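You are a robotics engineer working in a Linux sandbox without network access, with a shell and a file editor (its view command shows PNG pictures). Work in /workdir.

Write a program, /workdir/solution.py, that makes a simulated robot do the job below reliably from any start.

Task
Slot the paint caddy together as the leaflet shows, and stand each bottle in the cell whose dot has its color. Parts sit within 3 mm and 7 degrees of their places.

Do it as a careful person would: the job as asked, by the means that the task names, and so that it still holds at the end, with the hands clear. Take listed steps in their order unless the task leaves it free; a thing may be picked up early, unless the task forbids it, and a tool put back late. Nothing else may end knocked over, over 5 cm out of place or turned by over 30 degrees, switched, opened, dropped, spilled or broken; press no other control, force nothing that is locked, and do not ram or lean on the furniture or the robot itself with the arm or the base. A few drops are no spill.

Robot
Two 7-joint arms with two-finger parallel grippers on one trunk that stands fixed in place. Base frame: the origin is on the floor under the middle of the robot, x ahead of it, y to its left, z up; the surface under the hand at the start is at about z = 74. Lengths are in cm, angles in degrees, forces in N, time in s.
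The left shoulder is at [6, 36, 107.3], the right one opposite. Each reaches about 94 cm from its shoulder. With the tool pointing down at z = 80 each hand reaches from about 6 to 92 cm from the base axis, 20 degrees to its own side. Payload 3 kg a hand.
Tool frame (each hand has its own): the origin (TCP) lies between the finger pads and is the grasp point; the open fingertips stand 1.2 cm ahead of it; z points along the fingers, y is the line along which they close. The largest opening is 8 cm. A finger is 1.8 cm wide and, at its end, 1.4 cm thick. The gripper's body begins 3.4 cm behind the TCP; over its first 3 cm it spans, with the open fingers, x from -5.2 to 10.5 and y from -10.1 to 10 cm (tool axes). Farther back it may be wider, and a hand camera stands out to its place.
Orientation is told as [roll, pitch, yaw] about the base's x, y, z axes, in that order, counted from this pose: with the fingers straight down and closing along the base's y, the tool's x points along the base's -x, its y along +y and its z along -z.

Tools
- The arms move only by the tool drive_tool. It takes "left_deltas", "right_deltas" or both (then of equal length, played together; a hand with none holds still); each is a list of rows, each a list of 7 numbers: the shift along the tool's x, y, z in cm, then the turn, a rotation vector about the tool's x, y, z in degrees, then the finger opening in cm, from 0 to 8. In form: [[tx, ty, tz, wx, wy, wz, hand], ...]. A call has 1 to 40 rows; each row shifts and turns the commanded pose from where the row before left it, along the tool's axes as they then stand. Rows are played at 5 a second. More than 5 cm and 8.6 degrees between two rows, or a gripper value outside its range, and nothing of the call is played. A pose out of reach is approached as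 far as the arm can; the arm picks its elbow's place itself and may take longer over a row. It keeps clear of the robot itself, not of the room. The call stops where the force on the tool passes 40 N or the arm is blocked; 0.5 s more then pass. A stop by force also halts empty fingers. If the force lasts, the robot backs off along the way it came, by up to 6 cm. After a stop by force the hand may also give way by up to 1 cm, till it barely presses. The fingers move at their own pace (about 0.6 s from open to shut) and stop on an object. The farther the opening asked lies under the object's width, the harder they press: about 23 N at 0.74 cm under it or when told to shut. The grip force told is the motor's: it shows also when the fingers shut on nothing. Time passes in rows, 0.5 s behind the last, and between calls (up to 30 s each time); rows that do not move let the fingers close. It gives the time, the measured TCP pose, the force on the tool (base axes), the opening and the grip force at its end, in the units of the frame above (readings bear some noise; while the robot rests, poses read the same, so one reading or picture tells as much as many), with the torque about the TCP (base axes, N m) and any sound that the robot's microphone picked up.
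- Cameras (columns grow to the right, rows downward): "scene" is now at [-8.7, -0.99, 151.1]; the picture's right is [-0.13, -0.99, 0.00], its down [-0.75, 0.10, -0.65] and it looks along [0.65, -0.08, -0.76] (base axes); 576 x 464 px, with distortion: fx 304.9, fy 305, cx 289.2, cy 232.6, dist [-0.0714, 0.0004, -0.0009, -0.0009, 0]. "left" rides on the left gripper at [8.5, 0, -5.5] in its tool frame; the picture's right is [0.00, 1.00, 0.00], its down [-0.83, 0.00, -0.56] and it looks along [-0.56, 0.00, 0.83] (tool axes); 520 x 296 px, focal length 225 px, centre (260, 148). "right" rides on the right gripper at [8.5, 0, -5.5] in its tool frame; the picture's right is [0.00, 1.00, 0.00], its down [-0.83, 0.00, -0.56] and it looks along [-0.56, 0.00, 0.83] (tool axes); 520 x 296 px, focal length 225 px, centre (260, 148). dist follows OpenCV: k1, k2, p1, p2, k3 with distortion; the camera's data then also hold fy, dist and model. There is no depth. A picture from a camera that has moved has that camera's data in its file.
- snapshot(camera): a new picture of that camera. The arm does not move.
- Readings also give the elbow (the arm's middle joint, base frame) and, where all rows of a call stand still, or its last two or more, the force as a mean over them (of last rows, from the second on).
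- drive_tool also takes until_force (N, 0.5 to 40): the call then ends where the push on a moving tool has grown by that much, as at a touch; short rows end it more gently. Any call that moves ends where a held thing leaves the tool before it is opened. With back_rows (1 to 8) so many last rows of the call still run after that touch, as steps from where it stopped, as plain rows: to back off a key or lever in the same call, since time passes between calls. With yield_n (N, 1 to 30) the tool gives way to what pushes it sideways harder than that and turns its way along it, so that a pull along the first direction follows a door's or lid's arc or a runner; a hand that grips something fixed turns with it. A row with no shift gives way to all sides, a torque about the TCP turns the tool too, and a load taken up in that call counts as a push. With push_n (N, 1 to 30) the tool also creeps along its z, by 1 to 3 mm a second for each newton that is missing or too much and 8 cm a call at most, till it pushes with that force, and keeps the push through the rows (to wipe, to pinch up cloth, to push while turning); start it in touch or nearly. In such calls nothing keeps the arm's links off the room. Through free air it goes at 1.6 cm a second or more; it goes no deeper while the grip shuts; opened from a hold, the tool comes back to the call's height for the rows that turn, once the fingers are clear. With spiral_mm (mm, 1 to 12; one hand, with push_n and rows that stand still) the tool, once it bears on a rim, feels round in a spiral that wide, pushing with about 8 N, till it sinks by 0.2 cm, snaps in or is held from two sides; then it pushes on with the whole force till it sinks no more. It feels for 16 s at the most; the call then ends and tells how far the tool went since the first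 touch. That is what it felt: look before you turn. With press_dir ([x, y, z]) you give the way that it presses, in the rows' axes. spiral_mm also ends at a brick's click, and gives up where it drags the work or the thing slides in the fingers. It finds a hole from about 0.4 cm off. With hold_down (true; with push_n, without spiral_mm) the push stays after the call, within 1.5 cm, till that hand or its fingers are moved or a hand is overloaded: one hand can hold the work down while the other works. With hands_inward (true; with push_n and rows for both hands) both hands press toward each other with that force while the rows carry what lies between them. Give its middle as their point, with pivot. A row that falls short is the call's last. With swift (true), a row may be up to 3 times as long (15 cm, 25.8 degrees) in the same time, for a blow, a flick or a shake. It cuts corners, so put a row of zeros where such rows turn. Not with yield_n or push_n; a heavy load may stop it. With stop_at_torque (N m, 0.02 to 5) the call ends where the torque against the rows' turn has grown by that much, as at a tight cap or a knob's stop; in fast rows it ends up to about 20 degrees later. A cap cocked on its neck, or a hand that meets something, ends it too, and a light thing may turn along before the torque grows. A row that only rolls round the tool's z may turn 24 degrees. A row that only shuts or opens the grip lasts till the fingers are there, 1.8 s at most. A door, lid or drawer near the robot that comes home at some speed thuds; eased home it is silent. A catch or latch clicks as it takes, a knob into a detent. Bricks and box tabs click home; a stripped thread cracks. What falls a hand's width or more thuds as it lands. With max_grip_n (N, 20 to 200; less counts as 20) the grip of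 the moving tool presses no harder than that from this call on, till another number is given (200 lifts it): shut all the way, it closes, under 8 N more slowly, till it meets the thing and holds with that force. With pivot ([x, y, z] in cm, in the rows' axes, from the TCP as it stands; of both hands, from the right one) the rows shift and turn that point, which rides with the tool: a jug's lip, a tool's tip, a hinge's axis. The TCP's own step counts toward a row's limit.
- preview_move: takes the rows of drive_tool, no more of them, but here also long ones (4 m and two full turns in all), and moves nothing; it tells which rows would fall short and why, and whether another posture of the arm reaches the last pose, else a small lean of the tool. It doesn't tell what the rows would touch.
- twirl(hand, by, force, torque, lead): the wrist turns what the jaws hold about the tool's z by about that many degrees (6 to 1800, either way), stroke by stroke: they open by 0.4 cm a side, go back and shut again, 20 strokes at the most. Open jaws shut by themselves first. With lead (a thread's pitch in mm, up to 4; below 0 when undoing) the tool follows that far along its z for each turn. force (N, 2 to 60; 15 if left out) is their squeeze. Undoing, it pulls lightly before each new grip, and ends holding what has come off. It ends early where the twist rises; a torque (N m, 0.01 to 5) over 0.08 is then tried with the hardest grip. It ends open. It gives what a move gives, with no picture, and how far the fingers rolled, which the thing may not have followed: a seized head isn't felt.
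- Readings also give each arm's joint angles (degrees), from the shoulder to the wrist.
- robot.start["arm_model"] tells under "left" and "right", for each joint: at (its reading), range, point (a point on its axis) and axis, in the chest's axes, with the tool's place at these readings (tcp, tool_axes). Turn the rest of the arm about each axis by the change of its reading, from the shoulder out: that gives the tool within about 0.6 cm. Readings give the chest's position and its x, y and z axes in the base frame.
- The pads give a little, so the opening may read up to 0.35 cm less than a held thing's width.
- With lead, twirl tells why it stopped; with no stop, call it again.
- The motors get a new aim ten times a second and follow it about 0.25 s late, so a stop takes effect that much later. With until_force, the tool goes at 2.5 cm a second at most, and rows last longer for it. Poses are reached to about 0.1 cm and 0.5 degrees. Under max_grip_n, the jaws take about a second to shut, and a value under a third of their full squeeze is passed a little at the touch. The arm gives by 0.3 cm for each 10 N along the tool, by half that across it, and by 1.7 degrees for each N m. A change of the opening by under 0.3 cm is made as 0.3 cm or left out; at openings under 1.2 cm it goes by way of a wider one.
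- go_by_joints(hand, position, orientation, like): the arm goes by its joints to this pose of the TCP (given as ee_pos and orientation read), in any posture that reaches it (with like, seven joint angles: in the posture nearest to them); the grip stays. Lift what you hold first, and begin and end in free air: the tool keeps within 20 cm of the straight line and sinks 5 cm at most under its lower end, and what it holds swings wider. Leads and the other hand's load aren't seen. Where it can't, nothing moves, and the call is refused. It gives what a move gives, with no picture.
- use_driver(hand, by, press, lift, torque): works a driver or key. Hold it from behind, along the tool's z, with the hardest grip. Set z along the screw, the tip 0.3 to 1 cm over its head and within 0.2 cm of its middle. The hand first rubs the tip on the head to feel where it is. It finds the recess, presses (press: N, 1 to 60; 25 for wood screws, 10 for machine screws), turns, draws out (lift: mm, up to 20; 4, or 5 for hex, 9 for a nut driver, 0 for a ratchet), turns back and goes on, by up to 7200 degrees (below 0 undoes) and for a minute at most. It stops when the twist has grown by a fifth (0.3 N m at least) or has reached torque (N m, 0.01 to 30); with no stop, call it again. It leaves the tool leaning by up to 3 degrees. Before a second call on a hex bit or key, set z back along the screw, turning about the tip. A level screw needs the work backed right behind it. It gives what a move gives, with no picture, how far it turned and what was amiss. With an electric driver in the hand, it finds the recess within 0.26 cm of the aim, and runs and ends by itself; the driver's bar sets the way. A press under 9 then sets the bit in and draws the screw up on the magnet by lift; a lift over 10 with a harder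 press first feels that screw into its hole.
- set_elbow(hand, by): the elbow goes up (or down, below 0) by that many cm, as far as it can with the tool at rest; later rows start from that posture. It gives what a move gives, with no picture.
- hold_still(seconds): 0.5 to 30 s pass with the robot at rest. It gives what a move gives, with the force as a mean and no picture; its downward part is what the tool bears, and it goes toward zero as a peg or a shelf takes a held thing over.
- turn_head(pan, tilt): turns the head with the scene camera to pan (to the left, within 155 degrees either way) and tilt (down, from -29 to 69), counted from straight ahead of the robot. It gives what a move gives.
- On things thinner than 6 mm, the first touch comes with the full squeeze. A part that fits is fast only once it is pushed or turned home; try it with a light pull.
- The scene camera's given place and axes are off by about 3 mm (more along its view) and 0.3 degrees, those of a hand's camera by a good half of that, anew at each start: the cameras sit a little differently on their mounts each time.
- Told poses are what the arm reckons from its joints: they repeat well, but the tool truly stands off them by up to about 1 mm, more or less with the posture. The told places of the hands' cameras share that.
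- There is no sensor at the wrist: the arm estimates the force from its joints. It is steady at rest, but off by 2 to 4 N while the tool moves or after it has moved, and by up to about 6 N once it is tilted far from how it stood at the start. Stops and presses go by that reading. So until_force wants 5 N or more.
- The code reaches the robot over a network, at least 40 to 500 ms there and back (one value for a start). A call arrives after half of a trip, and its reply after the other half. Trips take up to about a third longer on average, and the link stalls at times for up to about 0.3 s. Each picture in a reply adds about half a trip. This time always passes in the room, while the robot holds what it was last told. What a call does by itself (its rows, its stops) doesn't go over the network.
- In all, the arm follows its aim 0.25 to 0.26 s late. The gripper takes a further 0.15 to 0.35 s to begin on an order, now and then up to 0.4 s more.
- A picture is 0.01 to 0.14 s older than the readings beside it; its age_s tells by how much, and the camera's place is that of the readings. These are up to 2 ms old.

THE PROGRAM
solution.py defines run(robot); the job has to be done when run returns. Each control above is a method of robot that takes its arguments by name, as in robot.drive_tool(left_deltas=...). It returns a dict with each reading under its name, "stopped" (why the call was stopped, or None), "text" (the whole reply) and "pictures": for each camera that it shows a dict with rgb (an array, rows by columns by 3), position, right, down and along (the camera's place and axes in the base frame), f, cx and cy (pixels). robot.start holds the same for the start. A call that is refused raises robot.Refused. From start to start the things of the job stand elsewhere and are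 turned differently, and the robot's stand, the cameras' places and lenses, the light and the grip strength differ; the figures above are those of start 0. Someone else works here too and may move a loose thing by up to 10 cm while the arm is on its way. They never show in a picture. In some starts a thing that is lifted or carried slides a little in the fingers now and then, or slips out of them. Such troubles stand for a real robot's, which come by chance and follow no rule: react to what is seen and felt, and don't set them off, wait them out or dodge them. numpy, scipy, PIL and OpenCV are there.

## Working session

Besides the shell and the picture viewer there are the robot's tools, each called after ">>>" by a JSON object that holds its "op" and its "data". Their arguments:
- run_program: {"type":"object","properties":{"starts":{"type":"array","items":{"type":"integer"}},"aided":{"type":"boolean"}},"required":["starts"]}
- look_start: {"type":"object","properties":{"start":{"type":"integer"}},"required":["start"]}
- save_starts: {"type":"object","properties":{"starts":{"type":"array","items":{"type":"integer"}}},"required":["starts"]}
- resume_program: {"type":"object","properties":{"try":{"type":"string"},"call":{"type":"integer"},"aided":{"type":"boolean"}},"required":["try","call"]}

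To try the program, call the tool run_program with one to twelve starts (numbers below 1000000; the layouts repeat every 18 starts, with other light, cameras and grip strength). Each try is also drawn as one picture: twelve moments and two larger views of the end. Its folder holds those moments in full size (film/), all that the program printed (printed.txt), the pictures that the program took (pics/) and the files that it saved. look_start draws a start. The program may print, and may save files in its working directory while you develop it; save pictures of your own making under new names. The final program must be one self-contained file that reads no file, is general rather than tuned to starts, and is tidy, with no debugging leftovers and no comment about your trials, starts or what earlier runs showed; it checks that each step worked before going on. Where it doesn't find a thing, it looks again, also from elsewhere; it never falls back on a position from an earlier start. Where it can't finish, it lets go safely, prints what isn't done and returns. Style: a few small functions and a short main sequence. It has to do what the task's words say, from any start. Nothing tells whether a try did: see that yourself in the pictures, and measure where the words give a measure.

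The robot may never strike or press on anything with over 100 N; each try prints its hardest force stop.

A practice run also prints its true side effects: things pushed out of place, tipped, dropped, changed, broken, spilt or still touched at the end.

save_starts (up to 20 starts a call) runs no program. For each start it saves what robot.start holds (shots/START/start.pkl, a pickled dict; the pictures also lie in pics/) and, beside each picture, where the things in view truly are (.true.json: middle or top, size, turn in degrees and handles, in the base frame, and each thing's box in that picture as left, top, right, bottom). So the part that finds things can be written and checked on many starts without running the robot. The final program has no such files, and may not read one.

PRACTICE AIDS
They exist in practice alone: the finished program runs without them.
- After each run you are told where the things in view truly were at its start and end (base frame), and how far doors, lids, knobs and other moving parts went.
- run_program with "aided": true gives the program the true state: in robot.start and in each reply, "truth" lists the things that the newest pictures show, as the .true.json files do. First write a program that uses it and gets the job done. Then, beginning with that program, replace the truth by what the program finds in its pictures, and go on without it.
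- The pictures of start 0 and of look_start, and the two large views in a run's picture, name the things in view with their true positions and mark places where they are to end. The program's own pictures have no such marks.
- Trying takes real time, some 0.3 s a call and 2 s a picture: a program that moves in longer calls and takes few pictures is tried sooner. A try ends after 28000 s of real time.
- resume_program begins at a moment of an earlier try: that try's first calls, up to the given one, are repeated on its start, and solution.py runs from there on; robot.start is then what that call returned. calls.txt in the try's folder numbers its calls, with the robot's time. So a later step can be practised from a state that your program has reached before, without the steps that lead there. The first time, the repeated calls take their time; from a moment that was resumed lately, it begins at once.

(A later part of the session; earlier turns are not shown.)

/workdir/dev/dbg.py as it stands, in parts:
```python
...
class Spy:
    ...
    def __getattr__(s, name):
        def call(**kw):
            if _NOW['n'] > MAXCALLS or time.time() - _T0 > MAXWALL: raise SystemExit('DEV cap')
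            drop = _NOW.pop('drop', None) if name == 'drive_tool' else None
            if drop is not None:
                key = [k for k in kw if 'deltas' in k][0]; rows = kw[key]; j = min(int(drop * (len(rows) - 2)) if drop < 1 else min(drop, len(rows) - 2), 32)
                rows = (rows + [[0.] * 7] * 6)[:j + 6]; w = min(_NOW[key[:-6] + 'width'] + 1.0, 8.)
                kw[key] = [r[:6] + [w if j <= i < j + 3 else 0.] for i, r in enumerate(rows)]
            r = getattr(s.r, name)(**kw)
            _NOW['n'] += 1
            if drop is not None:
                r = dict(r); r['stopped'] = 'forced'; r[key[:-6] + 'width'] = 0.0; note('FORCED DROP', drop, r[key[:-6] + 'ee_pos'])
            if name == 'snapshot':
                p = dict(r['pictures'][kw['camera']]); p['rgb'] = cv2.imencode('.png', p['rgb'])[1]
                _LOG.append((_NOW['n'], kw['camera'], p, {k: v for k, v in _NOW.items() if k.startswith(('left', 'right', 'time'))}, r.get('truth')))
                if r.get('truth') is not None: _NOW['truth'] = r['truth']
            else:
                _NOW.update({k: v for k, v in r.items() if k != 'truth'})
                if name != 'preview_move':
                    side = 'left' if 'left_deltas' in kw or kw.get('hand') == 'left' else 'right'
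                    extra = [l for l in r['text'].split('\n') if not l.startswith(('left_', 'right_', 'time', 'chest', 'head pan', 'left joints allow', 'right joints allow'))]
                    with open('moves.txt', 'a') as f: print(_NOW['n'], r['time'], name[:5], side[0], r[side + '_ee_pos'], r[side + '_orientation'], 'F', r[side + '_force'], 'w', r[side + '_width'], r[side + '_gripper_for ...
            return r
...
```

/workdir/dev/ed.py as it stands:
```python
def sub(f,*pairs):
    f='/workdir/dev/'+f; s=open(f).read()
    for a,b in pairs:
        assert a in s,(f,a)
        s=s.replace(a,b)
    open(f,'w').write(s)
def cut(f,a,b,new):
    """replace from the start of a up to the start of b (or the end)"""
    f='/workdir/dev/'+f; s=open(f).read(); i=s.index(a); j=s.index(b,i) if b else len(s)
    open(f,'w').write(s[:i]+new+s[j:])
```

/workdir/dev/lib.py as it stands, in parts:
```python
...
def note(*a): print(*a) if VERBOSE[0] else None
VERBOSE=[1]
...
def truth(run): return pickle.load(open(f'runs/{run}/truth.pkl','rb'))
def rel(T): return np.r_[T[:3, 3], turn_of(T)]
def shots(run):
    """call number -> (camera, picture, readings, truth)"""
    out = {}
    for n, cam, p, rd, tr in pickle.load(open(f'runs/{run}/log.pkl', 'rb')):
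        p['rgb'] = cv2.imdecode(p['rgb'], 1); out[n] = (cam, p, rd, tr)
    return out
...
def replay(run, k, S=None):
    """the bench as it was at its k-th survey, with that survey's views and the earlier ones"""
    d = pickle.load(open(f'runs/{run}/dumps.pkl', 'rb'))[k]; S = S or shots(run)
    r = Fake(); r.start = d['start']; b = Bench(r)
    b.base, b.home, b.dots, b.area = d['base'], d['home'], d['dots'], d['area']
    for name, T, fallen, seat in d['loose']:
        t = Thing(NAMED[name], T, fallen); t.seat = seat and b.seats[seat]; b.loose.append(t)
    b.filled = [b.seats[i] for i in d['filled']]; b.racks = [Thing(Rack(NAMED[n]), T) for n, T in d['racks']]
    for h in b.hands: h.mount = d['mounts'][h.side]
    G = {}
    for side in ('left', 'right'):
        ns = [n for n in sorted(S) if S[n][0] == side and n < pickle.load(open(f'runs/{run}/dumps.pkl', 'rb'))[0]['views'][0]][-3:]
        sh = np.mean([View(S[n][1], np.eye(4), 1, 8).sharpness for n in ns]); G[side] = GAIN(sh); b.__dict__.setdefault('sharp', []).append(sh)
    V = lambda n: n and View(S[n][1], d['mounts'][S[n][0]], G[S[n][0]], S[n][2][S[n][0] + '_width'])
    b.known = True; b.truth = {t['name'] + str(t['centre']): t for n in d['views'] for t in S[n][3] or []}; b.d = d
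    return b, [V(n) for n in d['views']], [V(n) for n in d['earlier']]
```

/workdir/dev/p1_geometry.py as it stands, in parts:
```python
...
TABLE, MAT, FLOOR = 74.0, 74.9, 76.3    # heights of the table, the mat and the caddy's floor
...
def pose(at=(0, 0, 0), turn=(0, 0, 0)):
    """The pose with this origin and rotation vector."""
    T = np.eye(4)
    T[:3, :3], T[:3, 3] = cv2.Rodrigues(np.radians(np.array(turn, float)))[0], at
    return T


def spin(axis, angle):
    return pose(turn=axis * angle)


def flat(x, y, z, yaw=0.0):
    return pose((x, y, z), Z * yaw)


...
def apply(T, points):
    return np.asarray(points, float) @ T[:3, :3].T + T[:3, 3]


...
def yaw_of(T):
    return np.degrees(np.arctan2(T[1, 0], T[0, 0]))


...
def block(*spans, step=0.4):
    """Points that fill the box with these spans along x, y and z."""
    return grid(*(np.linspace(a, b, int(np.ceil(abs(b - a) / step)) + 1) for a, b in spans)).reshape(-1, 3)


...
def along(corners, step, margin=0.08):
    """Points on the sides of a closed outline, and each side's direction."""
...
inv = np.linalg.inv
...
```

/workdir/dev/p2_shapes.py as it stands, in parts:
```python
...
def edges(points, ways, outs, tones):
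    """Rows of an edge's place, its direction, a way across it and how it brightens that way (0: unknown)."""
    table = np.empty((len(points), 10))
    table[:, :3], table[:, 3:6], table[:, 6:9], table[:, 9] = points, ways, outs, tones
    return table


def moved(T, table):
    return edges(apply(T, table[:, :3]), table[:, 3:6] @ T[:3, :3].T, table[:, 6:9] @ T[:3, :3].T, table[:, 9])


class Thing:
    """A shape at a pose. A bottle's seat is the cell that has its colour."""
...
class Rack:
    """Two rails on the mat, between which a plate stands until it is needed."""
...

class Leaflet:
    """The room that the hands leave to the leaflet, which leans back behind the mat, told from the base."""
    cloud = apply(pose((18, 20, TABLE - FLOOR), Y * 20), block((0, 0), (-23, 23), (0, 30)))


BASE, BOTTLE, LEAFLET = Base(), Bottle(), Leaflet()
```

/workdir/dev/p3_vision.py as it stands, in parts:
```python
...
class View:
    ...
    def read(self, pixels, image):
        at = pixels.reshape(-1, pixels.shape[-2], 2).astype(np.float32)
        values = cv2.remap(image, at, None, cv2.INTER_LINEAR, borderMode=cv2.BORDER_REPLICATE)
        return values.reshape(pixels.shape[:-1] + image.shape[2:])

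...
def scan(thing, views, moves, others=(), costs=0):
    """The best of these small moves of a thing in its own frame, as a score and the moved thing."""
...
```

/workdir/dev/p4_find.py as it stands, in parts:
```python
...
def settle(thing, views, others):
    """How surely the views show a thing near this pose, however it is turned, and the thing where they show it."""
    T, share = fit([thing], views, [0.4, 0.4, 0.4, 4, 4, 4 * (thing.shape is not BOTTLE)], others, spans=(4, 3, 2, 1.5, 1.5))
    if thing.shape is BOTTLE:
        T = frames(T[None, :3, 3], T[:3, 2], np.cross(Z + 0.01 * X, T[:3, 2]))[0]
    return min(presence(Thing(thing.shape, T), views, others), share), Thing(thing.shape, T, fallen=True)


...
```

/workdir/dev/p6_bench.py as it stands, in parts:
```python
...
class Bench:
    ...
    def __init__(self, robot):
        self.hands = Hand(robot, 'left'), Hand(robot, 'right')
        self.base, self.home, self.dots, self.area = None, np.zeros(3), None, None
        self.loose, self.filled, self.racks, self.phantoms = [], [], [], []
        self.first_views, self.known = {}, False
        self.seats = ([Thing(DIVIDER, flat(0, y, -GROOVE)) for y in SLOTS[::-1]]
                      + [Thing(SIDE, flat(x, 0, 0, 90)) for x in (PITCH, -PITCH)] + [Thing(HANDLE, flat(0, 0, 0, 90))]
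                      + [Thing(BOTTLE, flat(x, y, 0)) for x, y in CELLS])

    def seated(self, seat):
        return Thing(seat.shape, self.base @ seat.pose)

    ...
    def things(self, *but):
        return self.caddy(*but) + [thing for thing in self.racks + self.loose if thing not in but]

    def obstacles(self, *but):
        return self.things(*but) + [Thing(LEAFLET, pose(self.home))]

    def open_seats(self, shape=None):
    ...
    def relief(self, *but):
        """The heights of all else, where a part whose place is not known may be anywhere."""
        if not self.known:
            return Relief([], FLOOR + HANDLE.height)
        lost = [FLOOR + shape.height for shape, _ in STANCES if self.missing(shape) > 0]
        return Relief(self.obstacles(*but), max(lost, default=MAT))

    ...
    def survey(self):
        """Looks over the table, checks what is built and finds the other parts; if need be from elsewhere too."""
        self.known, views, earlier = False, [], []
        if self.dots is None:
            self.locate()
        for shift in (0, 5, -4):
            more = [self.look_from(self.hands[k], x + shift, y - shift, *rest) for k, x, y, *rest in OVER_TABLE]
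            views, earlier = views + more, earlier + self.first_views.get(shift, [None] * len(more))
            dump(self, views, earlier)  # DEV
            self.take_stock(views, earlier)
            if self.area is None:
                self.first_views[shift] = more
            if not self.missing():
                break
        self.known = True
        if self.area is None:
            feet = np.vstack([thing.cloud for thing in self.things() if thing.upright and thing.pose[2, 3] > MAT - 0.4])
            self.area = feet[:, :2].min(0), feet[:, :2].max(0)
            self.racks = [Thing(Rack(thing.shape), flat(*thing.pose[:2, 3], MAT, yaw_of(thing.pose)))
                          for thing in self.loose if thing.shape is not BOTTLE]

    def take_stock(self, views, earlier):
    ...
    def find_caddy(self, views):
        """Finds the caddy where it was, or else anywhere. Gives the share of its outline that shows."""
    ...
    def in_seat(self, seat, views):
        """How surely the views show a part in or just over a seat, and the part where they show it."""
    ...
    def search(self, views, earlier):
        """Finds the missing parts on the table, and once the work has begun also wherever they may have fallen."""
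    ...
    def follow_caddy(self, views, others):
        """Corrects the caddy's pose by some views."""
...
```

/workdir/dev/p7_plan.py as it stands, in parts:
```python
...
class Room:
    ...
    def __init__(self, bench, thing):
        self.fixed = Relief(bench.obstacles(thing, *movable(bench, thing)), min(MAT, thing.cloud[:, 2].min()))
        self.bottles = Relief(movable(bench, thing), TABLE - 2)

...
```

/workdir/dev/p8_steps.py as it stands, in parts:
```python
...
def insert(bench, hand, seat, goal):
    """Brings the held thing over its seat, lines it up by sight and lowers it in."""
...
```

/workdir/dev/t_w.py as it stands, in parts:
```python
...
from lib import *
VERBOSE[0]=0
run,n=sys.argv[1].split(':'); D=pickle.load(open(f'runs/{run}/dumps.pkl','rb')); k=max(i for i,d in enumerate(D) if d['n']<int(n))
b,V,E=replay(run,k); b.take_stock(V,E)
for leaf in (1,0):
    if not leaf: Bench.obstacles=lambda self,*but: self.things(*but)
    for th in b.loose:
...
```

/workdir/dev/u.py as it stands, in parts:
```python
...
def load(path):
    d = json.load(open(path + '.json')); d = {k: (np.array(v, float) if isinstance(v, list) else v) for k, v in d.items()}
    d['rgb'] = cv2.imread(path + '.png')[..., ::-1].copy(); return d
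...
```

```bash
cd /workdir && cat dev/ed.py && python3 - <<'EOF'
import sys; sys.path.insert(0,'dev')
from ed import *
cut('p2_shapes.py','class Leaflet:','BASE, BOTTLE, LEAFLET','''class Leaflet:
    """The board that leans back behind the mat, with the room under it: its origin is the middle of its foot."""
    name, height, lean = 'leaflet', 0.0, spin(Y, 28)
    bounds = np.array([(0, -21, 0), (14, 21, 26.2)])
    cloud = apply(lean, block((0, 0), (-21, 21), (0, 29.7)))

    def gap(self, points):
        return np.maximum(-points @ self.lean[:3, 0], np.abs(points[..., 1]) - 21)

    def outline(self, eye):
        points, ways = along(np.array([(0, -21, 0), (0, 21, 0), (0, 21, 29.7), (0, -21, 29.7)]), 0.6)
        return moved(self.lean, edges(points, ways, np.cross(X, ways), 0))


''')
sub('p6_bench.py',
 ("self.loose, self.filled, self.racks, self.phantoms = [], [], [], []","self.loose, self.filled, self.racks, self.leaflets, self.phantoms = [], [], [], [], []"),
 ("""for thing in self.racks + self.loose if thing not in but]

    def obstacles(self, *but):
        return self.things(*but) + [Thing(LEAFLET, pose(self.home))]
""","""for thing in self.leaflets + self.racks + self.loose if thing not in but]
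"""),
 ("self.obstacles(*but)","self.things(*but)"),
 ("""            feet = np.vstack([thing.cloud for thing in self.things() if thing.upright and thing.pose[2, 3] > MAT - 0.4])
            self.area = feet[:, :2].min(0), feet[:, :2].max(0)
            self.racks = [Thing(Rack(thing.shape), flat(*thing.pose[:2, 3], MAT, yaw_of(thing.pose)))
                          for thing in self.loose if thing.shape is not BOTTLE]
""","""            self.map_table(views)

    def map_table(self, views):
        \"\"\"Notes what stays where it is: the area of the mat, the racks and the leaflet.\"\"\"
        feet = np.vstack([thing.cloud for thing in self.things() if thing.upright and thing.pose[2, 3] > MAT - 0.4])
        self.area = feet[:, :2].min(0), feet[:, :2].max(0)
        self.racks = [Thing(Rack(thing.shape), flat(*thing.pose[:2, 3], MAT, yaw_of(thing.pose)))
                      for thing in self.loose if thing.shape is not BOTTLE]
        leaflet = Thing(LEAFLET, flat(self.home[0] + 23, self.home[1] + 21, TABLE))
        for spans in (((-5, 5), (0, 0), (-10, 10)), ((-0.3, 0.3), (-8, 8), (0, 0))):
            moves = np.array([flat(x, y, 0, yaw) for x, y, yaw in block(*spans, step=0.3)])
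            leaflet = scan(leaflet, views, moves, self.things())[1]
        self.leaflets = [leaflet]
        note('leaflet', rel(leaflet.pose) - np.r_[self.home, 0, 0, 0])  # DEV
"""))
EOF
sed -i 's/bench\.obstacles(/bench.things(/g' dev/p7_plan.py; grep -n obstacles dev/p*.py
python3 - <<'EOF'
import re
s=open('/workdir/dev/lib.py').read()
s=s.replace("    b.known = True;","""    if b.area is not None:
        d0 = pickle.load(open(f'runs/{run}/dumps.pkl', 'rb'))[0]; keep = b.area, b.racks, b.loose, b.filled
        b.loose = [Thing(r.shape.plate, r.pose) for r in b.racks]; b.filled = []
        b.map_table([V(n) for n in d0['views']]); b.area, b.racks, b.loose, b.filled = keep
    b.known = True;""")
open('/workdir/dev/lib.py','w').write(s)
EOF
sed -i 's/for leaf in (1,0):/for leaf in (1,):/; s/^VERBOSE\[0\]=0/VERBOSE[0]=1/' dev/t_w.py; python3 dev/t_w.py 022_start106:470 | cut -c1-200
```

```text
def sub(f,*pairs):
    f='/workdir/dev/'+f; s=open(f).read()
    for a,b in pairs:
        assert a in s,(f,a)
        s=s.replace(a,b)
    open(f,'w').write(s)
def cut(f,a,b,new):
    """replace from the start of a up to the start of b (or the end)"""
    f='/workdir/dev/'+f; s=open(f).read(); i=s.index(a); j=s.index(b,i) if b else len(s)
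    open(f,'w').write(s[:i]+new+s[j:])
leaflet [21.71 23.66 -2.21  0.    0.    2.54]
find_caddy [54.56 -4.98 76.35] 0.62
loose b0.68 b0.62 b0.59 b0.64 b0.60 b0.62 b0.57 b0.56 b0.55 b0.48 h0.63
find_caddy [54.56 -4.98 76.35] 0.62
  caddy [-0.    0.    0.04  0.1  -0.11 -0.01] 0.62 n 12635
seats 0.55 0.48 0.54 0.54 0.55 0.59 0.61 0.65
paints [(1, -14, -2), (7, 1, -35), (8, -7, -37), (5, -15, -26), (6, -11, -18), (2, -13, -11), (0, 11, -22), (9, 10, -31), (4, 4, -19), (3, -4, -26)] [0.1  0.1  0.12 0.08 0.05 0.13 0.02 0.12 0.14 0.06]
handle [14.71 -1.69  1.1 ] [  7.32 -14.15   0.79] [22.06 10.69  1.4 ]
firsts 18
(np.float64(1.7772114940087573), 'right', array([  -2.,    0.,   14.,    0., -127.,  127.]), 1.6)
(np.float64(2.0372681793084935), 'right', array([   0.,    0.,   14.,    0., -127.,  127.]), 1.6)
(np.float64(2.9025828474019986), 'right', array([  -0.,    0.,   14.,  -24.,  114., -114.]), 1.6)
(np.float64(3.295159325098089), 'right', array([  -2.,    0.,   14.,  -24.,  114., -114.]), 1.6)
(np.float64(3.6672711538913645), 'right', array([   2.,    0.,   14.,  -24.,  114., -114.]), 1.6)
goals 12
plan_passing ok 
plan_drag the handle cannot be drawn into the open
[('handle', array([13.2, -3.1, -1.3])), ('divider', array([ 7.5, 18.4, -1.3])), ('divider', array([ 7.5, 27.4, -1.3])), ('divider', array([-7.5, 18.5, -1.3])), ('divider', array([ 7.5, 22.9, -1.3])), 
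```

```bash
cd /workdir && python3 - <<'EOF'
import sys; sys.path.insert(0,'dev')
from lib import *
S=shots('021_start104')
for n in sorted(S):
    if 495<n<545 or 740<n<790:
        tr=S[n][3] or []
        print(n,[(round(t['centre'][1],2),round(t['centre'][2],2),t['tilt']) for t in sorted(tr,key=lambda t:t['centre'][1]) if 'divider' in t['name']], [(np.round(t['centre'],2).tolist(),t['tilt']) for t in tr if 'side' in t['name'] and t['centre'][1]<25])
EOF
sed -n '/^5[23][0-9] /p' runs/021_start104/moves.txt | cut -c1-220; grep -n -E "TAKE|TROUBLE|push|seats" runs/021_start104/notes.txt | awk -F'[][ ]' '$2>690' | cut -c1-200 | head -50
```

```text
497 [(-1.1, 78.3, 0), (3.3, 78.3, 0), (7.7, 78.3, 0), (12.1, 78.3, 0), (16.5, 78.3, 0), (37.4, 77.7, 0)] []
499 [(-1.1, 78.3, 0), (3.3, 78.3, 0), (7.7, 78.3, 0), (12.1, 78.3, 0), (16.5, 78.3, 0), (37.4, 77.7, 0)] []
502 [(-1.1, 78.3, 0), (3.3, 78.3, 0), (7.7, 78.3, 0), (12.1, 78.3, 0), (16.5, 78.3, 0), (37.4, 77.7, 0)] []
506 [(-1.1, 78.3, 0), (3.3, 78.3, 0), (7.7, 78.3, 0), (12.1, 78.3, 0), (16.5, 78.3, 0), (37.5, 77.7, 0)] []
509 [(-1.1, 78.3, 0), (3.3, 78.3, 0), (7.7, 78.3, 0), (12.1, 78.3, 0), (16.5, 78.3, 0), (20.7, 81.5, 0)] []
511 [(-1.1, 78.3, 0), (3.3, 78.3, 0), (7.7, 78.3, 0), (12.1, 78.3, 0), (16.5, 78.3, 0), (20.9, 80.0, 1)] []
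517 [(-1.1, 78.3, 0), (3.3, 78.3, 0), (7.7, 78.3, 0), (12.1, 78.3, 0), (16.5, 78.3, 0), (20.9, 78.3, 0)] []
519 [(-1.1, 78.3, 0), (3.3, 78.3, 0), (7.7, 78.3, 0), (12.1, 78.3, 0), (16.5, 78.3, 0), (20.9, 78.3, 0)] []
523 [(-1.1, 78.3, 0), (3.3, 78.3, 0), (7.7, 78.3, 0), (12.1, 78.3, 0), (16.5, 78.3, 0), (20.9, 78.3, 0)] []
527 [(-1.1, 78.3, 0), (3.3, 78.3, 0), (7.7, 78.3, 0), (12.1, 78.3, 0), (16.5, 78.3, 0), (20.9, 78.3, 0)] [([63.8, 10.2, 86.1], 0)]
529 [(-1.1, 78.3, 0), (3.3, 78.3, 0), (7.7, 78.3, 0), (12.1, 78.3, 0), (16.5, 78.3, 0), (20.9, 78.3, 0)] [([63.7, 10.2, 84.4], 0)]
533 [(-1.1, 78.3, 0), (3.3, 78.3, 0), (7.7, 78.3, 0), (11.8, 78.3, 8), (16.5, 78.3, 0), (20.9, 78.3, 0)] [([63.7, 10.0, 85.1], 5)]
535 [(-1.1, 78.3, 0), (3.3, 78.3, 0), (7.7, 78.3, 0), (11.8, 78.3, 8), (16.5, 78.3, 0), (20.9, 78.3, 0)] [([63.8, 10.2, 84.5], 0)]
539 [(-1.1, 78.3, 0), (3.3, 78.3, 0), (7.7, 78.3, 0), (11.8, 78.3, 8), (16.5, 78.3, 0), (20.9, 78.3, 0)] [([63.7, 10.0, 85.1], 4)]
541 [(-1.1, 78.3, 0), (3.3, 78.3, 0), (7.7, 78.3, 0), (11.8, 78.3, 8), (16.5, 78.3, 0), (20.9, 78.3, 0)] [([63.7, 9.9, 86.6], 13)]
742 [(-1.1, 78.3, 0), (3.3, 78.3, 0), (7.7, 78.3, 0), (12.1, 78.3, 0), (16.5, 78.7, 4), (28.5, 77.7, 0)] []
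745 [(-1.1, 78.3, 0), (3.3, 78.3, 0), (7.7, 78.3, 0), (12.1, 78.3, 0), (16.5, 78.7, 4), (28.5, 77.7, 0)] []
750 [(-1.1, 78.3, 0), (3.3, 78.3, 0), (7.7, 78.3, 0), (12.1, 78.3, 0), (16.5, 78.7, 4), (28.5, 77.7, 0)] []
753 [(-1.1, 78.3, 0), (3.3, 78.3, 0), (7.7, 78.3, 0), (12.1, 78.3, 0), (16.5, 78.7, 4), (20.9, 81.5, 0)] []
755 [(-1.1, 78.3, 0), (3.3, 78.3, 0), (7.7, 78.3, 0), (12.1, 78.3, 0), (16.5, 78.7, 4), (20.9, 79.9, 0)] []
761 [(-1.1, 78.3, 0), (3.3, 78.3, 0), (7.7, 78.3, 0), (12.1, 78.3, 0), (16.5, 78.7, 4), (20.9, 78.3, 0)] []
768 [(-1.1, 78.3, 0), (3.3, 78.3, 0), (7.7, 78.3, 0), (12.1, 78.3, 0), (16.5, 78.7, 4), (20.9, 78.3, 0)] []
773 [(-1.1, 78.3, 0), (3.3, 78.3, 0), (7.7, 78.3, 0), (12.1, 78.3, 0), (16.5, 78.7, 4), (20.9, 78.3, 0)] []
777 [(-1.1, 78.3, 0), (3.3, 78.3, 0), (7.7, 78.3, 0), (12.1, 78.3, 0), (16.5, 78.7, 4), (20.9, 78.3, 0)] [([63.7, 9.9, 86.0], 0)]
779 [(-1.1, 78.3, 0), (3.3, 78.3, 0), (7.7, 78.3, 0), (12.1, 78.3, 0), (16.5, 78.7, 4), (20.9, 78.3, 0)] [([63.7, 9.9, 84.2], 0)]
785 [(-1.1, 78.3, 0), (3.3, 78.3, 0), (7.7, 78.3, 0), (12.1, 78.3, 0), (16.4, 78.7, 4), (20.9, 78.3, 0)] [([63.7, 9.9, 79.1], 3)]
520 1023.2 drive l [51.2, 41.89, 82.68] [-0.2, -11.9, 0.6] F [1.6, 3.0, 2.5] w 2.55 0.0 E [ 21  40 136]  
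521 1025.4 drive l [51.13, 41.9, 78.95] [-0.2, -11.9, 0.6] F [0.7, -0.3, 1.8] w 2.55 0.1 E [ 24  40 134] {'until_force': 10} 
522 1026.7 drive l [51.13, 41.89, 78.96] [0.2, -12.3, 0.5] F [1.0, 0.0, 0.2] w 0.55 31.8 E [ 24  40 134]  
524 1028.7 drive l [51.11, 41.9, 80.97] [0.2, -12.2, 0.6] F [1.1, 1.0, 0.4] w 0.55 31.7 E [ 22  40 135]  
525 1036.5 drive l [57.47, 30.48, 97.36] [0.1, -8.4, -44.1] F [2.5, 1.6, 0.8] w 0.55 32.5 E [ 14  35 139]  
526 1043.3 drive l [63.66, 18.97, 87.82] [0.2, -12.1, -89.3] F [2.5, -1.2, -1.0] w 0.55 32.1 E [ 27  39 132]  
528 1045.0 drive l [63.55, 18.99, 86.04] [0.2, -12.1, -89.3] F [1.9, -1.5, -1.7] w 0.55 31.9 E [ 28  39 131]  
530 1046.5 drive l [63.64, 18.96, 85.58] [-0.5, -12.0, -89.1] F [1.7, 0.8, 1.0] w 0.55 31.9 E [ 28  39 131]  
531 1050.2 drive l [63.67, 18.98, 82.0] [-0.2, -12.4, -89.5] F [2.0, 1.4, 0.1] w 0.55 32.1 E [ 30  39 129] {'until_force': 7} stopped in row 15 (left hand): the force on the tool changed by as much as was asked; the comm
532 1052.2 drive l [63.59, 18.97, 86.04] [-0.4, -11.9, -89.4] F [1.5, -1.9, -2.1] w 0.55 32.2 E [ 28  39 131]  
534 1053.9 drive l [63.71, 19.02, 86.11] [0.3, -7.3, -89.5] F [1.7, 0.4, 0.2] w 0.55 31.7 E [ 28  38 131]  
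536 1055.4 drive l [63.56, 18.91, 85.44] [-0.1, -6.9, -89.0] F [0.4, -0.1, 1.5] w 0.55 31.9 E [ 28  38 131]  
537 1059.1 drive l [63.57, 18.92, 81.99] [0.1, -7.1, -89.2] F [3.2, 0.1, -0.3] w 0.55 31.6 E [ 30  38 129] {'until_force': 7} stopped in row 15 (left hand): the force on the tool changed by as much as was asked; the comm
538 1061.0 drive l [63.55, 18.92, 86.03] [-0.1, -6.6, -89.1] F [2.5, 1.1, -0.2] w 0.55 32.1 E [ 28  38 131]  
246:[723 1426] seats 0.61 0.62 0.60 0.42
248:[723 1426] TAKE divider  [-7.47 18.59  1.43] left cost 2.8 grip [  0.   0.   5.   0. -12.   0.] 0.6 pick [  0. -12.   0.   0.] put [  0. -12.   0.   0.] 75.5
255:[737 1457]   push [0 0 0] True left 0.01 [-1.6, 1.5, 2.9]
258:[742 1463] TAKE divider  [ 7.49 18.65  1.39] left cost 2.8 grip [ 0.  0.  5.  0. -0.  0.] 0.6 pick [ 0. -0.  0. -1.] put [-0. -0.  0.  1.] 75.6
265:[757 1484]   push [0 0 0] True left -0.03 [0.8, -0.5, 1.6]
268:[761 1489] TAKE side  [ 0.52 32.11  0.99] left cost 8.8 grip [-9.  0.  4.  0. -0.  0.] 0.6 pick [  -0.    0.    0. -179.] put [  0.  -0.   0. -89.] 76.4
275:[781 1529]   push [0 0 0] True left 0.86 [1.3, 0.0, -0.7]
278:[785 1534] TROUBLE the side is not home in its place
287:[821 1594] seats 0.63 0.60 0.62 0.49 0.59 0.57
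289:[821 1594] TAKE side FALLEN [ 4.4  -0.01  2.71] left cost 11.0 grip [ -9.   0.   4.   0. -24.   0.] 0.6 pick [-23.  -0.   0. -89.] put [  -0.   24.    0. -180.] 74.9
298:[875 1710] seats 0.62 0.65 0.60 0.41 0.58 0.57
300:[875 1710] TAKE side  [ 0.66 32.14  1.01] left cost 8.1 grip [ -9.   0.   4.   0. -24.   0.] 0.6 pick [ -0. -24.   0.  -0.] put [-24.  -0.   0. -89.] 76.3
307:[892 1752]   push [0 0 0] True left 1.46 [-1.0, -0.8, -0.6]
312:[898 1761]   push [0 0 0] True left 0.84 [0.4, -2.2, -0.3]
315:[902 1766] TROUBLE the side is not home in its place
324:[938 1826] seats 0.60 0.60 0.58 ![ 0.   -0.    0.3  -0.   -0.97 -0.  ]0.48 0.60 0.56
326:[938 1826] TAKE side FALLEN [ 4.41 -0.01  2.71] left cost 12.9 grip [ -9.   0.   4.   0. -12.   0.] 0.6 pick [-11.  -0.   0. -89.] put [  -0.   12.    0. -180.] 74.9
335:[990 1940] seats 0.62 0.63 0.59 0.56 0.58
337:[990 1940] TAKE divider FALLEN [0.2  6.61 2.42] left cost 4.2 grip [ 0.  0.  5.  0. -0.  0.] 0.6 pick [ 0. -4.  0.  1.] put [ 0. -0.  0.  0.] 74.9
346:[1037 2026] seats 0.62 0.63 0.57 0.61 0.55
348:[1037 2026] TAKE divider  [-7.54 18.56  1.41] left cost 2.6 grip [ 0.  0.  5.  0. -0.  0.] 0.6 pick [ 0.  0. -0.  0.] put [-0.  0.  0.  1.] 75.5
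355:[1051 2055]   push [0 0 0] True left 0.06 [1.0, 0.0, 1.6]
358:[1055 2060] TAKE side  [ 0.6  32.05  0.97] left cost 10.6 grip [ -9.   0.   4.   0. -12.   0.] 0.6 pick [  -0.   12.    0. -180.] put [-12.  -0.   0. -89.] 76.4
365:[1075 2101]   push [0 0 0] True left -0.10 [2.2, -2.2, 0.3]
368:[1079 2106] TAKE side  [ 0.54 36.55  0.96] left cost 3.0 grip [ 0.  0.  4.  0. -0.  0.] 0.6 pick [-0.  0.  0.  0.] put [ -0.  -0.   0. -89.] 76.4
375:[1096 2140]   push [0 0 0] True left -0.05 [0.9, 0.5, 1.9]
378:[1100 2145] TAKE handle  [13.09 -2.93  5.86] left cost 2.4 grip [ 0.  0. 14.  0. -0.  0.] 0.6 pick [ -0.  -0.   0. -90.] put [  0.  -0.   0. -89.] 76.4
385:[1113 2169]   push [0 0 0] False left -0.30 [1.9, 0.7, 5.8]
388:[1117 2175] TAKE bottle  [-15.8   -4.06   3.45] left cost 3.0 grip [ 0.  0.  9.  0. 12.  0.] 2.5 pick [ 12.   0.  -0. -90.] put [-0. 12.  0.  1.] 76.3
395:[1131 2202]   push [0 0 0] False left -0.30 [2.0, -0.6, 3.7]
396:[1133 2206] TAKE bottle  [-14.94 -12.91   3.4 ] right cost 2.9 grip [ 0.  0.  9.  0. -0.  0.] 2.5 pick [ 0.  0. -0. 90.] put [ -0.   0.   0. 151.] 76.4
403:[1150 2240]   push [0 0 0] False left -0.30 [-1.1, -0.9, 1.5]
404:[1152 2243] TAKE bottle  [  4.02 -18.93   3.48] right cost 3.5 grip [ 0.  0.  9.  0. 12.  0.] 2.5 pick [-12.  -0.   0.  90.] put [-0. 12.  0.  1.] 76.4
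411:[1168 2274]   push [0 0 0] True left -0.02 [-0.8, 1.0, 2.5]
412:[1170 2277] TAKE bottle  [ -9.86 -18.91   3.47] left cost 6.0 grip [  0.   0.   9.   0. -12.   0.] 2.5 pick [-12.   0.   0. -90.] put [ -0. -12.   0.   1.] 78.4
419:[1187 2313]   push [0 0 0] False left 0.00 [1.8, -1.2, -1.3]
420:[1189 2316] TAKE bottle  [ 12.89 -20.82   3.46] right cost 6.9 grip [  0.   0.   9.   0. -12.   0.] 2.5 pick [10. -6.  0. 60.] put [  6. -10.   0.  31.] 78.5
427:[1205 2349]   push [0 0 0] False left -0.00 [-1.1, -0.8, 0.5]
428:[1207 2352] TAKE bottle  [ -3.92 -23.81   3.51] right cost 6.7 grip [ 0.  0.  9.  0. -0.  0.] 2.5 pick [ 0.  0. -0. 60.] put [-0. -0.  0.  1.] 78.5
432:[1215 2366] TROUBLE the bottle slipped out of the fingers
442:[1251 2430] seats 0.60 0.55 0.55 0.53 0.58 0.51 0.66 0.71 0.60 0.81 0.87 0.79 0.87 0.83
444:[1251 2430] TAKE bottle  [ -2.89 -21.45   3.52] left cost 7.2 grip [ 0.  0.  9.  0. -0.  0.] 2.5 pick [ -0.  -0.   0. -90.] put [-0. -0.  0.  0.] 78.4
451:[1270 2495]   push [0 0 0] False left -0.00 [2.1, 0.9, -0.7]
452:[1272 2498] TAKE bottle  [  3.5  -27.26   3.49] right cost 3.4 grip [ 0.  0.  9.  0. -0.  0.] 2.5 pick [-0. -0.  0. 60.] put [ -0.   0.   0. 211.] 76.4
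459:[1292 2540]   push [0 0 0] True left -0.02 [-1.3, -0.8, 1.2]
460:[1294 2543] TAKE bottle  [ 13.96 -28.12   3.55] right cost 7.2 grip [  0.   0.   9.   0. -12.   0.] 2.5 pick [10. -6.  0. 60.] put [ -0.  12.   0. 181.] 78.4
467:[1314 2580]   push [0 0 0] False left -0.00 [-1.7, -0.5, 0.8]
468:[1316 2583] TAKE bottle  [ -7.95 -34.06   3.48] right cost 6.0 grip [  0.   0.   9.   0. -12.   0.] 2.5 pick [10. -6.  0. 60.] put [  0. -12.   0.   1.] 78.4
475:[1333 2614]   push [0 0 0] False left 0.00 [-1.3, 1.3, -0.2]
476:[1335 2616] TAKE bottle  [  3.   -36.13   3.57] right cost 6.3 grip [  0.   0.   9.   0. -12.   0.] 2.5 pick [10. -6.  0. 60.] put [  0. -12.   0.   1.] 78.4
```

```bash
cd /workdir && python3 - <<'EOF'
import re,glob,numpy as np
np.set_printoptions(precision=2,suppress=True,linewidth=200)
vec=lambda s:np.array([float(x) for x in s.split()])
rows=[]
for f in sorted(glob.glob('runs/02[12]_*/notes.txt')+glob.glob('runs/018_*/notes.txt')):
    L=open(f).read().split('\n')
    for i,l in enumerate(L):
        m=re.match(r'\[(\d+) \d+\] TAKE (\w+) (FALLEN)? \[.*?\] (\w+) cost \S+ grip \[(.*?)\]',l)
        if not m or i+2>=len(L): continue
        s=re.search(r'seen \[(.*?)\] (\S+) err \[(.*?)\]',L[i+1]); g=re.search(r'grip \[(.*?)\] (\S+) err \[(.*?)\]',L[i+2])
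        if s and g and not m[3]: rows.append((f[5:17],m[1],m[2],vec(m[5]),vec(s[3]),vec(g[1]),vec(g[3])))
for kind in ('divider','side','handle','bottle'):
    R=[r for r in rows if r[2]==kind]
    a=np.array([r[4] for r in R]); b=np.array([r[6] for r in R]); d=np.array([r[5][:3] for r in R])
    print(kind,len(R),'seen',a.mean(0),a.std(0),'grip',b.mean(0),b.std(0),'change',d.mean(0),d.std(0))
    for r in R:
        if np.abs(r[5][:3]).max()>0.15 and kind!='bottle': print('   ',r[0],r[1],r[3][[0,4]],'seen',r[4],'chg',r[5][:3],'after',r[6])
EOF
```

```text
divider 174 seen [-0.    0.02  0.03] [0.06 0.08 0.03] grip [0.01 0.02 0.04] [0.08 0.08 0.04] change [-0.01  0.01 -0.01] [0.05 0.02 0.08]
    022_start108 138 [ 0. -0.] seen [0.06 0.3  0.03] chg [0.07 0.01 0.87] after [ 0.18  0.17 -0.05]
side 59 seen [0.   0.02 0.06] [0.06 0.07 0.03] grip [0.01 0.02 0.09] [0.1  0.07 0.08] change [0.02 0.01 0.  ] [0.06 0.01 0.07]
    018_start78/ 239 [ 0. -0.] seen [0.04 0.08 0.09] chg [0.1  0.03 0.18] after [0.23 0.11 0.27]
    021_start104 308 [-9. -0.] seen [0.06 0.04 0.1 ] chg [ 0.1   0.01 -0.2 ] after [ 0.22  0.02 -0.09]
    021_start104 517 [ -9. -12.] seen [0.02 0.07 0.05] chg [ 0.24 -0.01 -0.1 ] after [0.22 0.06 0.03]
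    021_start104 1055 [ -9. -12.] seen [0.05 0.06 0.08] chg [ 0.2  0.  -0.1] after [-0.08 -0.04  0.  ]
    021_start105 502 [ 4. -0.] seen [-0.03  0.06  0.06] chg [0.   0.02 0.21] after [-0.06  0.06  0.3 ]
    021_start98/ 237 [ 0. -0.] seen [-0.04  0.01  0.03] chg [-0.1   0.03  0.2 ] after [-0.2   0.06  0.28]
handle 27 seen [-0.04 -0.09  0.08] [0.07 0.15 0.07] grip [ 0.1  -0.13  0.11] [0.27 0.15 0.12] change [-0.03 -0.   -0.02] [0.11 0.01 0.06]
    018_start78/ 258 [ 0. -0.] seen [-0.06 -0.07  0.1 ] chg [-0.28 -0.01  0.07] after [-0.01 -0.26  0.21]
    022_start105 357 [ 0. -0.] seen [ 0.   -0.11  0.1 ] chg [-0.19 -0.01 -0.01] after [ 0.08 -0.35  0.14]
    022_start106 388 [ 0. -0.] seen [0.03 0.02 0.07] chg [-0.29  0.01 -0.01] after [ 0.08 -0.17  0.04]
    022_start107 454 [ 0. -0.] seen [-0.05 -0.05  0.1 ] chg [ 0.19  0.01 -0.02] after [-0.08 -0.24  0.12]
    022_start108 345 [ 0. -0.] seen [-0.04 -0.1   0.08] chg [ 0.09 -0.01 -0.18] after [-0.02 -0.04 -0.07]
    022_start98/ 355 [ 0. -0.] seen [ 0.05 -0.01  0.02] chg [-0.2   0.   -0.01] after [-0.01 -0.16  0.01]
bottle 178 seen [-0.03 -0.06  0.04] [0.08 0.12 0.07] grip [-0.02 -0.07  0.03] [0.09 0.12 0.07] change [-0.01  0.   -0.03] [0.06 0.03 0.04]
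```

```bash
cd /workdir && grep -h -A9 -E "TAKE (side|handle)" runs/02[012]_*/notes.txt | grep push | awk '{for(i=1;i<=NF;i++) if($i=="left") print ($(i+1)>0.5)?"fail":"ok"}' | sort | uniq -c; grep -h -A9 -E "TAKE (divider)" runs/02[012]_*/notes.txt | grep push | awk '{for(i=1;i<=NF;i++) if($i=="left") print ($(i+1)>0.25)?"fail":"ok"}' | sort | uniq -c; python3 - <<'EOF'
import sys; sys.path.insert(0,'dev')
from lib import *
VERBOSE[0]=0
run='021_start104'; D=pickle.load(open(f'runs/{run}/dumps.pkl','rb')); S=shots(run)
for k,d in enumerate(D):
    if d['n'] in (723,821,875):
        b,V,E=replay(run,k,S); b.find_caddy(V); b.follow_caddy(V,b.loose)
        print(d['n'],sorted({tuple(t['centre'])+(t['tilt'],) for t in b.truth.values() if 'divider' in t['name']},key=lambda c:c[1]))
        for seat in b.filled:
            s,t=b.in_seat(seat,V); s2,t2=settle(t,V,b.things(seat))
            print('  %.2f'%s,rel(inv(b.seated(seat).pose)@t.pose),'%.2f'%s2,rel(inv(b.seated(seat).pose)@t2.pose))
EOF
```

```text
      6 fail
     79 ok
     22 fail
    161 ok
723 [(59.3, -1.1, 78.3, 0), (59.3, 3.3, 78.3, 0), (59.3, 7.7, 78.3, 0), (59.4, 16.5, 78.7, 4), (51.8, 28.4, 77.7, 0), (66.7, 28.5, 77.7, 0)]
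  0.61 [ 0.  0.  0. -0.  0.  0.] 0.62 [-0.03  0.09  0.01  0.68  0.19  0.1 ]
  0.62 [ 0. -0.  0. -0.  0.  0.] 0.61 [-0.03  0.07  0.02  0.77  0.09 -0.09]
  0.60 [ 0.  0.  0. -0.  0.  0.] 0.60 [-0.02  0.08  0.02  1.   -0.19  0.39]
  0.42 [ 0.    0.    0.1  -0.    0.97 -0.  ] 0.56 [ 0.38  0.02  0.44  0.17 -4.02 -0.11]
821 [(59.4, -1.1, 78.3, 0), (59.3, 3.3, 78.3, 0), (59.3, 7.7, 78.3, 0), (59.2, 12.1, 78.3, 0), (59.3, 16.4, 78.7, 4), (59.1, 20.9, 78.3, 0)]
  0.57 [ 0. -0. -0.  0.  0. -0.] 0.57 [ 0.01  0.08  0.02  0.8  -0.01 -0.25]
  0.52 [-0.  0.  0.  0.  0. -0.] 0.53 [ 0.01  0.08 -0.01  0.78 -0.2  -0.24]
  0.55 [ 0.  0.  0.  0.  0. -0.] 0.55 [ 0.02  0.05  0.02  0.66 -0.34  0.04]
  0.45 [-0.   -0.    0.3   0.   -0.97  0.  ] 0.54 [ 0.29  0.01  0.44  0.96 -4.02 -0.22]
  0.53 [-0.  0.  0.  0.  0. -0.] 0.53 [-0.01  0.06  0.06  0.46 -0.12  0.01]
  0.52 [-0.  0. -0.  0.  0. -0.] 0.51 [ 0.02  0.06  0.02  0.38 -0.38 -0.48]
875 [(59.4, -1.1, 78.3, 0), (59.3, 3.3, 78.3, 0), (59.3, 7.7, 78.3, 0), (59.2, 12.1, 78.3, 0), (59.4, 16.5, 78.7, 4), (59.2, 20.9, 78.3, 0)]
  0.62 [ 0. -0.  0. -0.  0.  0.] 0.63 [ 0.01  0.09 -0.01  0.95  0.11 -0.  ]
  0.65 [-0.  0.  0. -0.  0.  0.] 0.64 [ 0.02  0.06 -0.02  0.6  -0.16 -0.05]
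  0.60 [-0.  0.  0. -0.  0.  0.] 0.61 [ 0.01  0.06  0.01  0.73 -0.3   0.19]
  0.41 [-0.   -0.    0.1  -0.    0.97 -0.  ] 0.56 [ 0.39  0.03  0.42  0.13 -3.98 -0.1 ]
  0.58 [-0.  0.  0. -0.  0.  0.] 0.58 [-0.03  0.06  0.05  0.56  0.1  -0.05]
  0.57 [-0.  0. -0. -0.  0.  0.] 0.58 [ 0.    0.04  0.02  0.06 -0.24 -0.18]
```

```bash
cd /workdir && python3 - <<'EOF'
import re,glob
for f in sorted(glob.glob('runs/02[012]_*/notes.txt')+glob.glob('runs/018_*/notes.txt')):
    cur=None; out=[]
    for l in open(f):
        if 'TAKE' in l:
            m=re.search(r'\[(\d+).*TAKE (\w+).*?\] (\w+) cost \S+ grip \[\s*(\S+)',l); cur=[m[1],m[2],m[3],m[4]]; out.append(cur)
        elif 'push' in l: cur.append(re.search(r'left (\S+)',l)[1])
        elif 'TROUBLE' in l and cur and 'slipped' not in l: cur.append(l.split('TROUBLE')[1].strip()[:30])
    for c in out:
        if len(c)>5: print(f[5:18],*c)
EOF
```

```text
018_start61/n 337 handle right -4. the caddy is not where it was the caddy is not where it was the caddy is not where it was the caddy is not where it was the caddy is not where it was the caddy is not where it was the caddy is not where it was the caddy is not where it was the caddy is not where it was the caddy is not where it was
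018_start62/n 285 divider left 0. 0.34 -0.05
018_start62/n 468 handle right 0. 2.06 -0.30
018_start62/n 1082 bottle right 0. -0.00 no bottle can be found no bottle can be found no bottle can be found
018_start66/n 142 divider left 0. 0.50 0.01
018_start68/n 143 divider left 0. 0.62 0.03
018_start68/n 167 divider left 0. 0.65 0.72 0.70 0.06
018_start68/n 204 divider left 0. 0.58 -0.01
018_start68/n 350 handle left 0. 2.22 -0.30
018_start68/n 580 bottle right 0. 0.00 no bottle can be reached no bottle can be reached no bottle can be reached
018_start69/n 227 divider left 0. 0.65 -0.07
018_start69/n 256 divider left 0. 0.68 0.59 0.65 -0.30
018_start70/n 404 divider left 0. 0.65 -0.30
018_start75/n 87 divider right 0. 0.85 -0.30
018_start75/n 359 side left 0. the right hand did not get whe the right hand did not get whe the right hand did not get whe
018_start75/n 533 bottle right 0. 5.68 -0.30
018_start78/n 258 handle right 0. no handle can be found no handle can be found
020_start84/n 136 divider left 0. 0.64 -0.02
020_start85/n 113 divider left 0. 0.78 -0.03
020_start86/n 75 divider left 0. 0.63 -0.01
020_start87/n 132 divider left 0. 0.57 0.55 0.67 0.01
020_start88/n 166 divider left 0. 0.31 -0.04
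020_start89/n 97 divider left 0. 0.52 0.07
020_start91/n 166 divider left 0. 0.57 0.01
020_start93/n 294 handle right -4. 1.95 -0.30
020_start93/n 455 bottle right 0. 0.00 no bottle can be found
020_start94/n 356 handle right -4. 2.54 2.61 2.66 -0.30
020_start95/n 101 divider left 0. 0.45 0.05
020_start95/n 150 divider left 0. 0.57 0.01
021_start100/ 201 divider left 0. 0.50 0.53 0.74 -0.30
021_start101/ 248 divider left 0. 0.59 -0.30
021_start101/ 272 divider left 0. 0.61 -0.01
021_start101/ 759 bottle right 0. 0.00 no bottle can be reached
021_start102/ 100 divider left 0. 0.56 -0.30
021_start102/ 233 divider left 0. 0.65 0.44 0.47 -0.30
021_start103/ 249 side left 0. no side can be reached no side can be reached no side can be reached
021_start104/ 517 side left -9. 1.57 1.60 2.94 3.29 2.32 1.94 the side does not go into its 
021_start104/ 761 side left -9. 0.86 the side is not home in its pl
021_start104/ 875 side left -9. 1.46 0.84 the side is not home in its pl
021_start105/ 1009 bottle left -0. the bottle is not where it was the left hand did not get wher the left hand did not get wher
021_start96/n 127 divider left 0. 0.56 -0.02
021_start96/n 253 divider left 0. 1.40 1.21 0.79 0.77 0.70 0.88 the divider does not go into i
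021_start96/n 394 divider right -5. the right hand did not get whe the right hand did not get whe the right hand did not get whe the right hand did not get whe the right hand did not get whe the right hand did not get whe the right hand did not get whe the right hand did not get whe the right hand did not get whe the right hand did not get whe
021_start97/n 263 divider left 0. 0.48 0.01
021_start98/n 191 divider left 0. 0.77 -0.03
021_start98/n 423 side right -4. the right hand did not get whe the right hand did not get whe the right hand did not get whe the right hand did not get whe the right hand did not get whe the right hand did not get whe the right hand did not get whe the right hand did not get whe
021_start99/n 89 divider left -2. 0.87 -0.30
021_start99/n 152 divider left 0. 0.63 0.58 0.76 -0.30
022_start106/ 117 divider left 0. 0.60 0.01
022_start106/ 388 handle right 0. no handle can be reached no handle can be reached no handle can be reached
022_start109/ 317 side left -9. 2.30 2.23 2.41 3.23 2.25 -0.30
022_start96/n 182 divider left 0. 0.55 0.57 0.63 0.01
```

```bash
cd /workdir && cat > dev/t_bias.py <<'EOF'
import sys,re; sys.path.insert(0,'dev')
from lib import *
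rows=[]
for f in sorted(sum((glob.glob(f'runs/{r}_*/notes.txt') for r in sys.argv[1:]),[])):
    L=open(f).read().split('\n'); S={n:(rd,tr,cam) for n,cam,p,rd,tr in pickle.load(open(f.replace('notes.txt','log.pkl'),'rb'))}
    first=False
    for i,l in enumerate(L):
        m=re.search(r'TAKE (\w+).*?\] (\w+) cost \S+ grip \[(.*?)\]',l)
        if m: kind,side,g=m[1],m[2],[float(x) for x in m[3].split()]; first=True
        if 'push' in l and first and kind!='bottle':
            first=False; n=int(L[i-1][1:].split()[0]); rd,tr,cam=S[n]
            if not tr: continue
            D=[np.array(t['centre']) for t in tr if 'divider' in t['name'] and abs(t['centre'][2]-78.3)<0.05 and t['tilt']==0]
            P=[np.array(t['centre']) for t in tr if kind in t['name'] and t['centre'][2]>{'divider':79.2,'side':83,'handle':88}[kind]]
            if not P or not D or (kind!='divider' and len(D)<6): continue
            yaw=np.radians(rd[side+'_orientation'][2]); ahead=np.array([-np.cos(yaw),-np.sin(yaw),0])
            ahead=np.round(ahead)
            rows.append((kind,side,g[0],g[4],(P[0]-np.mean(D,0))@ahead,float(re.search(r'left (\S+)',l)[1]),np.degrees(yaw)))
for kind in ('divider','side','handle'):
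    for side in ('left','right'):
        R=[r for r in rows if r[:2]==(kind,side)]
        if R:
            e=np.array([r[4] for r in R]); bad=np.array([r[5]>0.3 for r in R])
            print(kind,side,len(R),'mean %.3f sd %.3f'%(e.mean(),e.std()),'bad',e[bad].round(2))
    if kind!='divider': print([(r[1][0],int(r[2]),int(r[3]),round(r[4],2)) for r in rows if r[0]==kind])
EOF
python3 dev/t_bias.py 018 021 022
```

```text
divider left 124 mean 0.018 sd 0.067 bad [-0.02  0.05  0.1   0.    0.07 -0.03 -0.02  0.07 -0.05 -0.1   0.    0.    0.    0.    0.05 -0.14  0.    0.07  0.    0.  ]
divider right 19 mean 0.030 sd 0.050 bad [0.]
side left 47 mean 0.030 sd 0.095 bad [0.05 0.3  0.22]
side right 3 mean -0.039 sd 0.044 bad []
[('l', -9, -12, np.float64(0.02)), ('l', 0, 0, np.float64(-0.1)), ('l', -9, -12, np.float64(0.05)), ('l', -9, -12, np.float64(0.03)), ('l', 0, 0, np.float64(0.1)), ('l', -9, 0, np.float64(0.02)), ('l', 0, 0, np.float64(0.12)), ('l', -9, -12, np.float64(0.23)), ('l', -9, 0, np.float64(0.08)), ('l', -9, 0, np.float64(-0.13)), ('l', -9, 0, np.float64(-0.0)), ('l', 0, 0, np.float64(0.02)), ('l', -9, 0, np.float64(-0.1)), ('l', 0, 0, np.float64(0.2)), ('l', -9, -12, np.float64(0.08)), ('l', -9, 0, np.float64(-0.05)), ('l', -9, 0, np.float64(0.0)), ('l', -9, 0, np.float64(-0.08)), ('l', -9, 0, np.float64(0.1)), ('l', -9, -12, np.float64(0.0)), ('l', 4, 0, np.float64(-0.1)), ('l', -9, 0, np.float64(-0.05)), ('l', 0, 0, np.float64(-0.03)), ('l', -9, 0, np.float64(-0.07)), ('l', -9, -12, np.float64(0.3)), ('l', -9, -12, np.float64(0.2)), ('l', 0, 0, np.float64(0.0)), ('l', -9, 0, np.float64(0.0)), ('l', 4, 0, np.float64(0.0)), ('l', -9, -12, np.float64(0.0)), ('l', 0, 0, np.float64(0.03)), ('l', -9, 0, np.float64(-0.1)), ('l', -9, 0, np.float64(0.18)), ('l', -4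, 0, np.float64(-0.02)), ('l', -9, 0, np.float64(0.0)), ('l', -4, 0, np.float64(0.0)), ('l', -9, 0, np.float64(0.0)), ('l', 0, 0, np.float64(0.0)), ('r', 9, 0, np.float64(-0.02)), ('l', -4, 0, np.float64(-0.07)), ('l', -9, 0, np.float64(0.1)), ('l', -9, 0, np.float64(0.1)), ('l', -9, 0, np.float64(0.05)), ('l', 0, 0, np.float64(0.0)), ('l', -9, -12, np.float64(0.22)), ('l', 0, 0, np.float64(0.0)), ('r', 9, 0, np.float64(-0.1)), ('l', 0, 0, np.float64(0.1)), ('r', 9, 0, np.float64(0.0)), ('l', 0, 0, np.float64(0.0))]
handle left 7 mean 0.014 sd 0.064 bad []
handle right 13 mean -0.105 sd 0.092 bad [-0.07 -0.2 ]
[('r', 0, 0, np.float64(-0.07)), ('r', 0, 0, np.float64(-0.2)), ('r', 0, 0, np.float64(0.0)), ('r', -4, -12, np.float64(-0.1)), ('r', 0, -12, np.float64(-0.1)), ('r', -4, -24, np.float64(-0.2)), ('r', 0, -12, np.float64(0.0)), ('l', 0, -12, np.float64(0.0)), ('l', -4, -24, np.float64(-0.1)), ('l', 0, -12, np.float64(0.0)), ('l', 0, 0, np.float64(0.1)), ('r', 0, 0, np.float64(-0.2)), ('l', -4, -12, np.float64(0.0)), ('r', 0, -12, np.float64(-0.2)), ('l', 0, 0, np.float64(0.1)), ('r', 0, -12, np.float64(-0.1)), ('l', 0, 12, np.float64(0.0)), ('r', -4, -24, np.float64(-0.1)), ('r', 0, -12, np.float64(0.1)), ('r', 0, 0, np.float64(-0.2))]
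```

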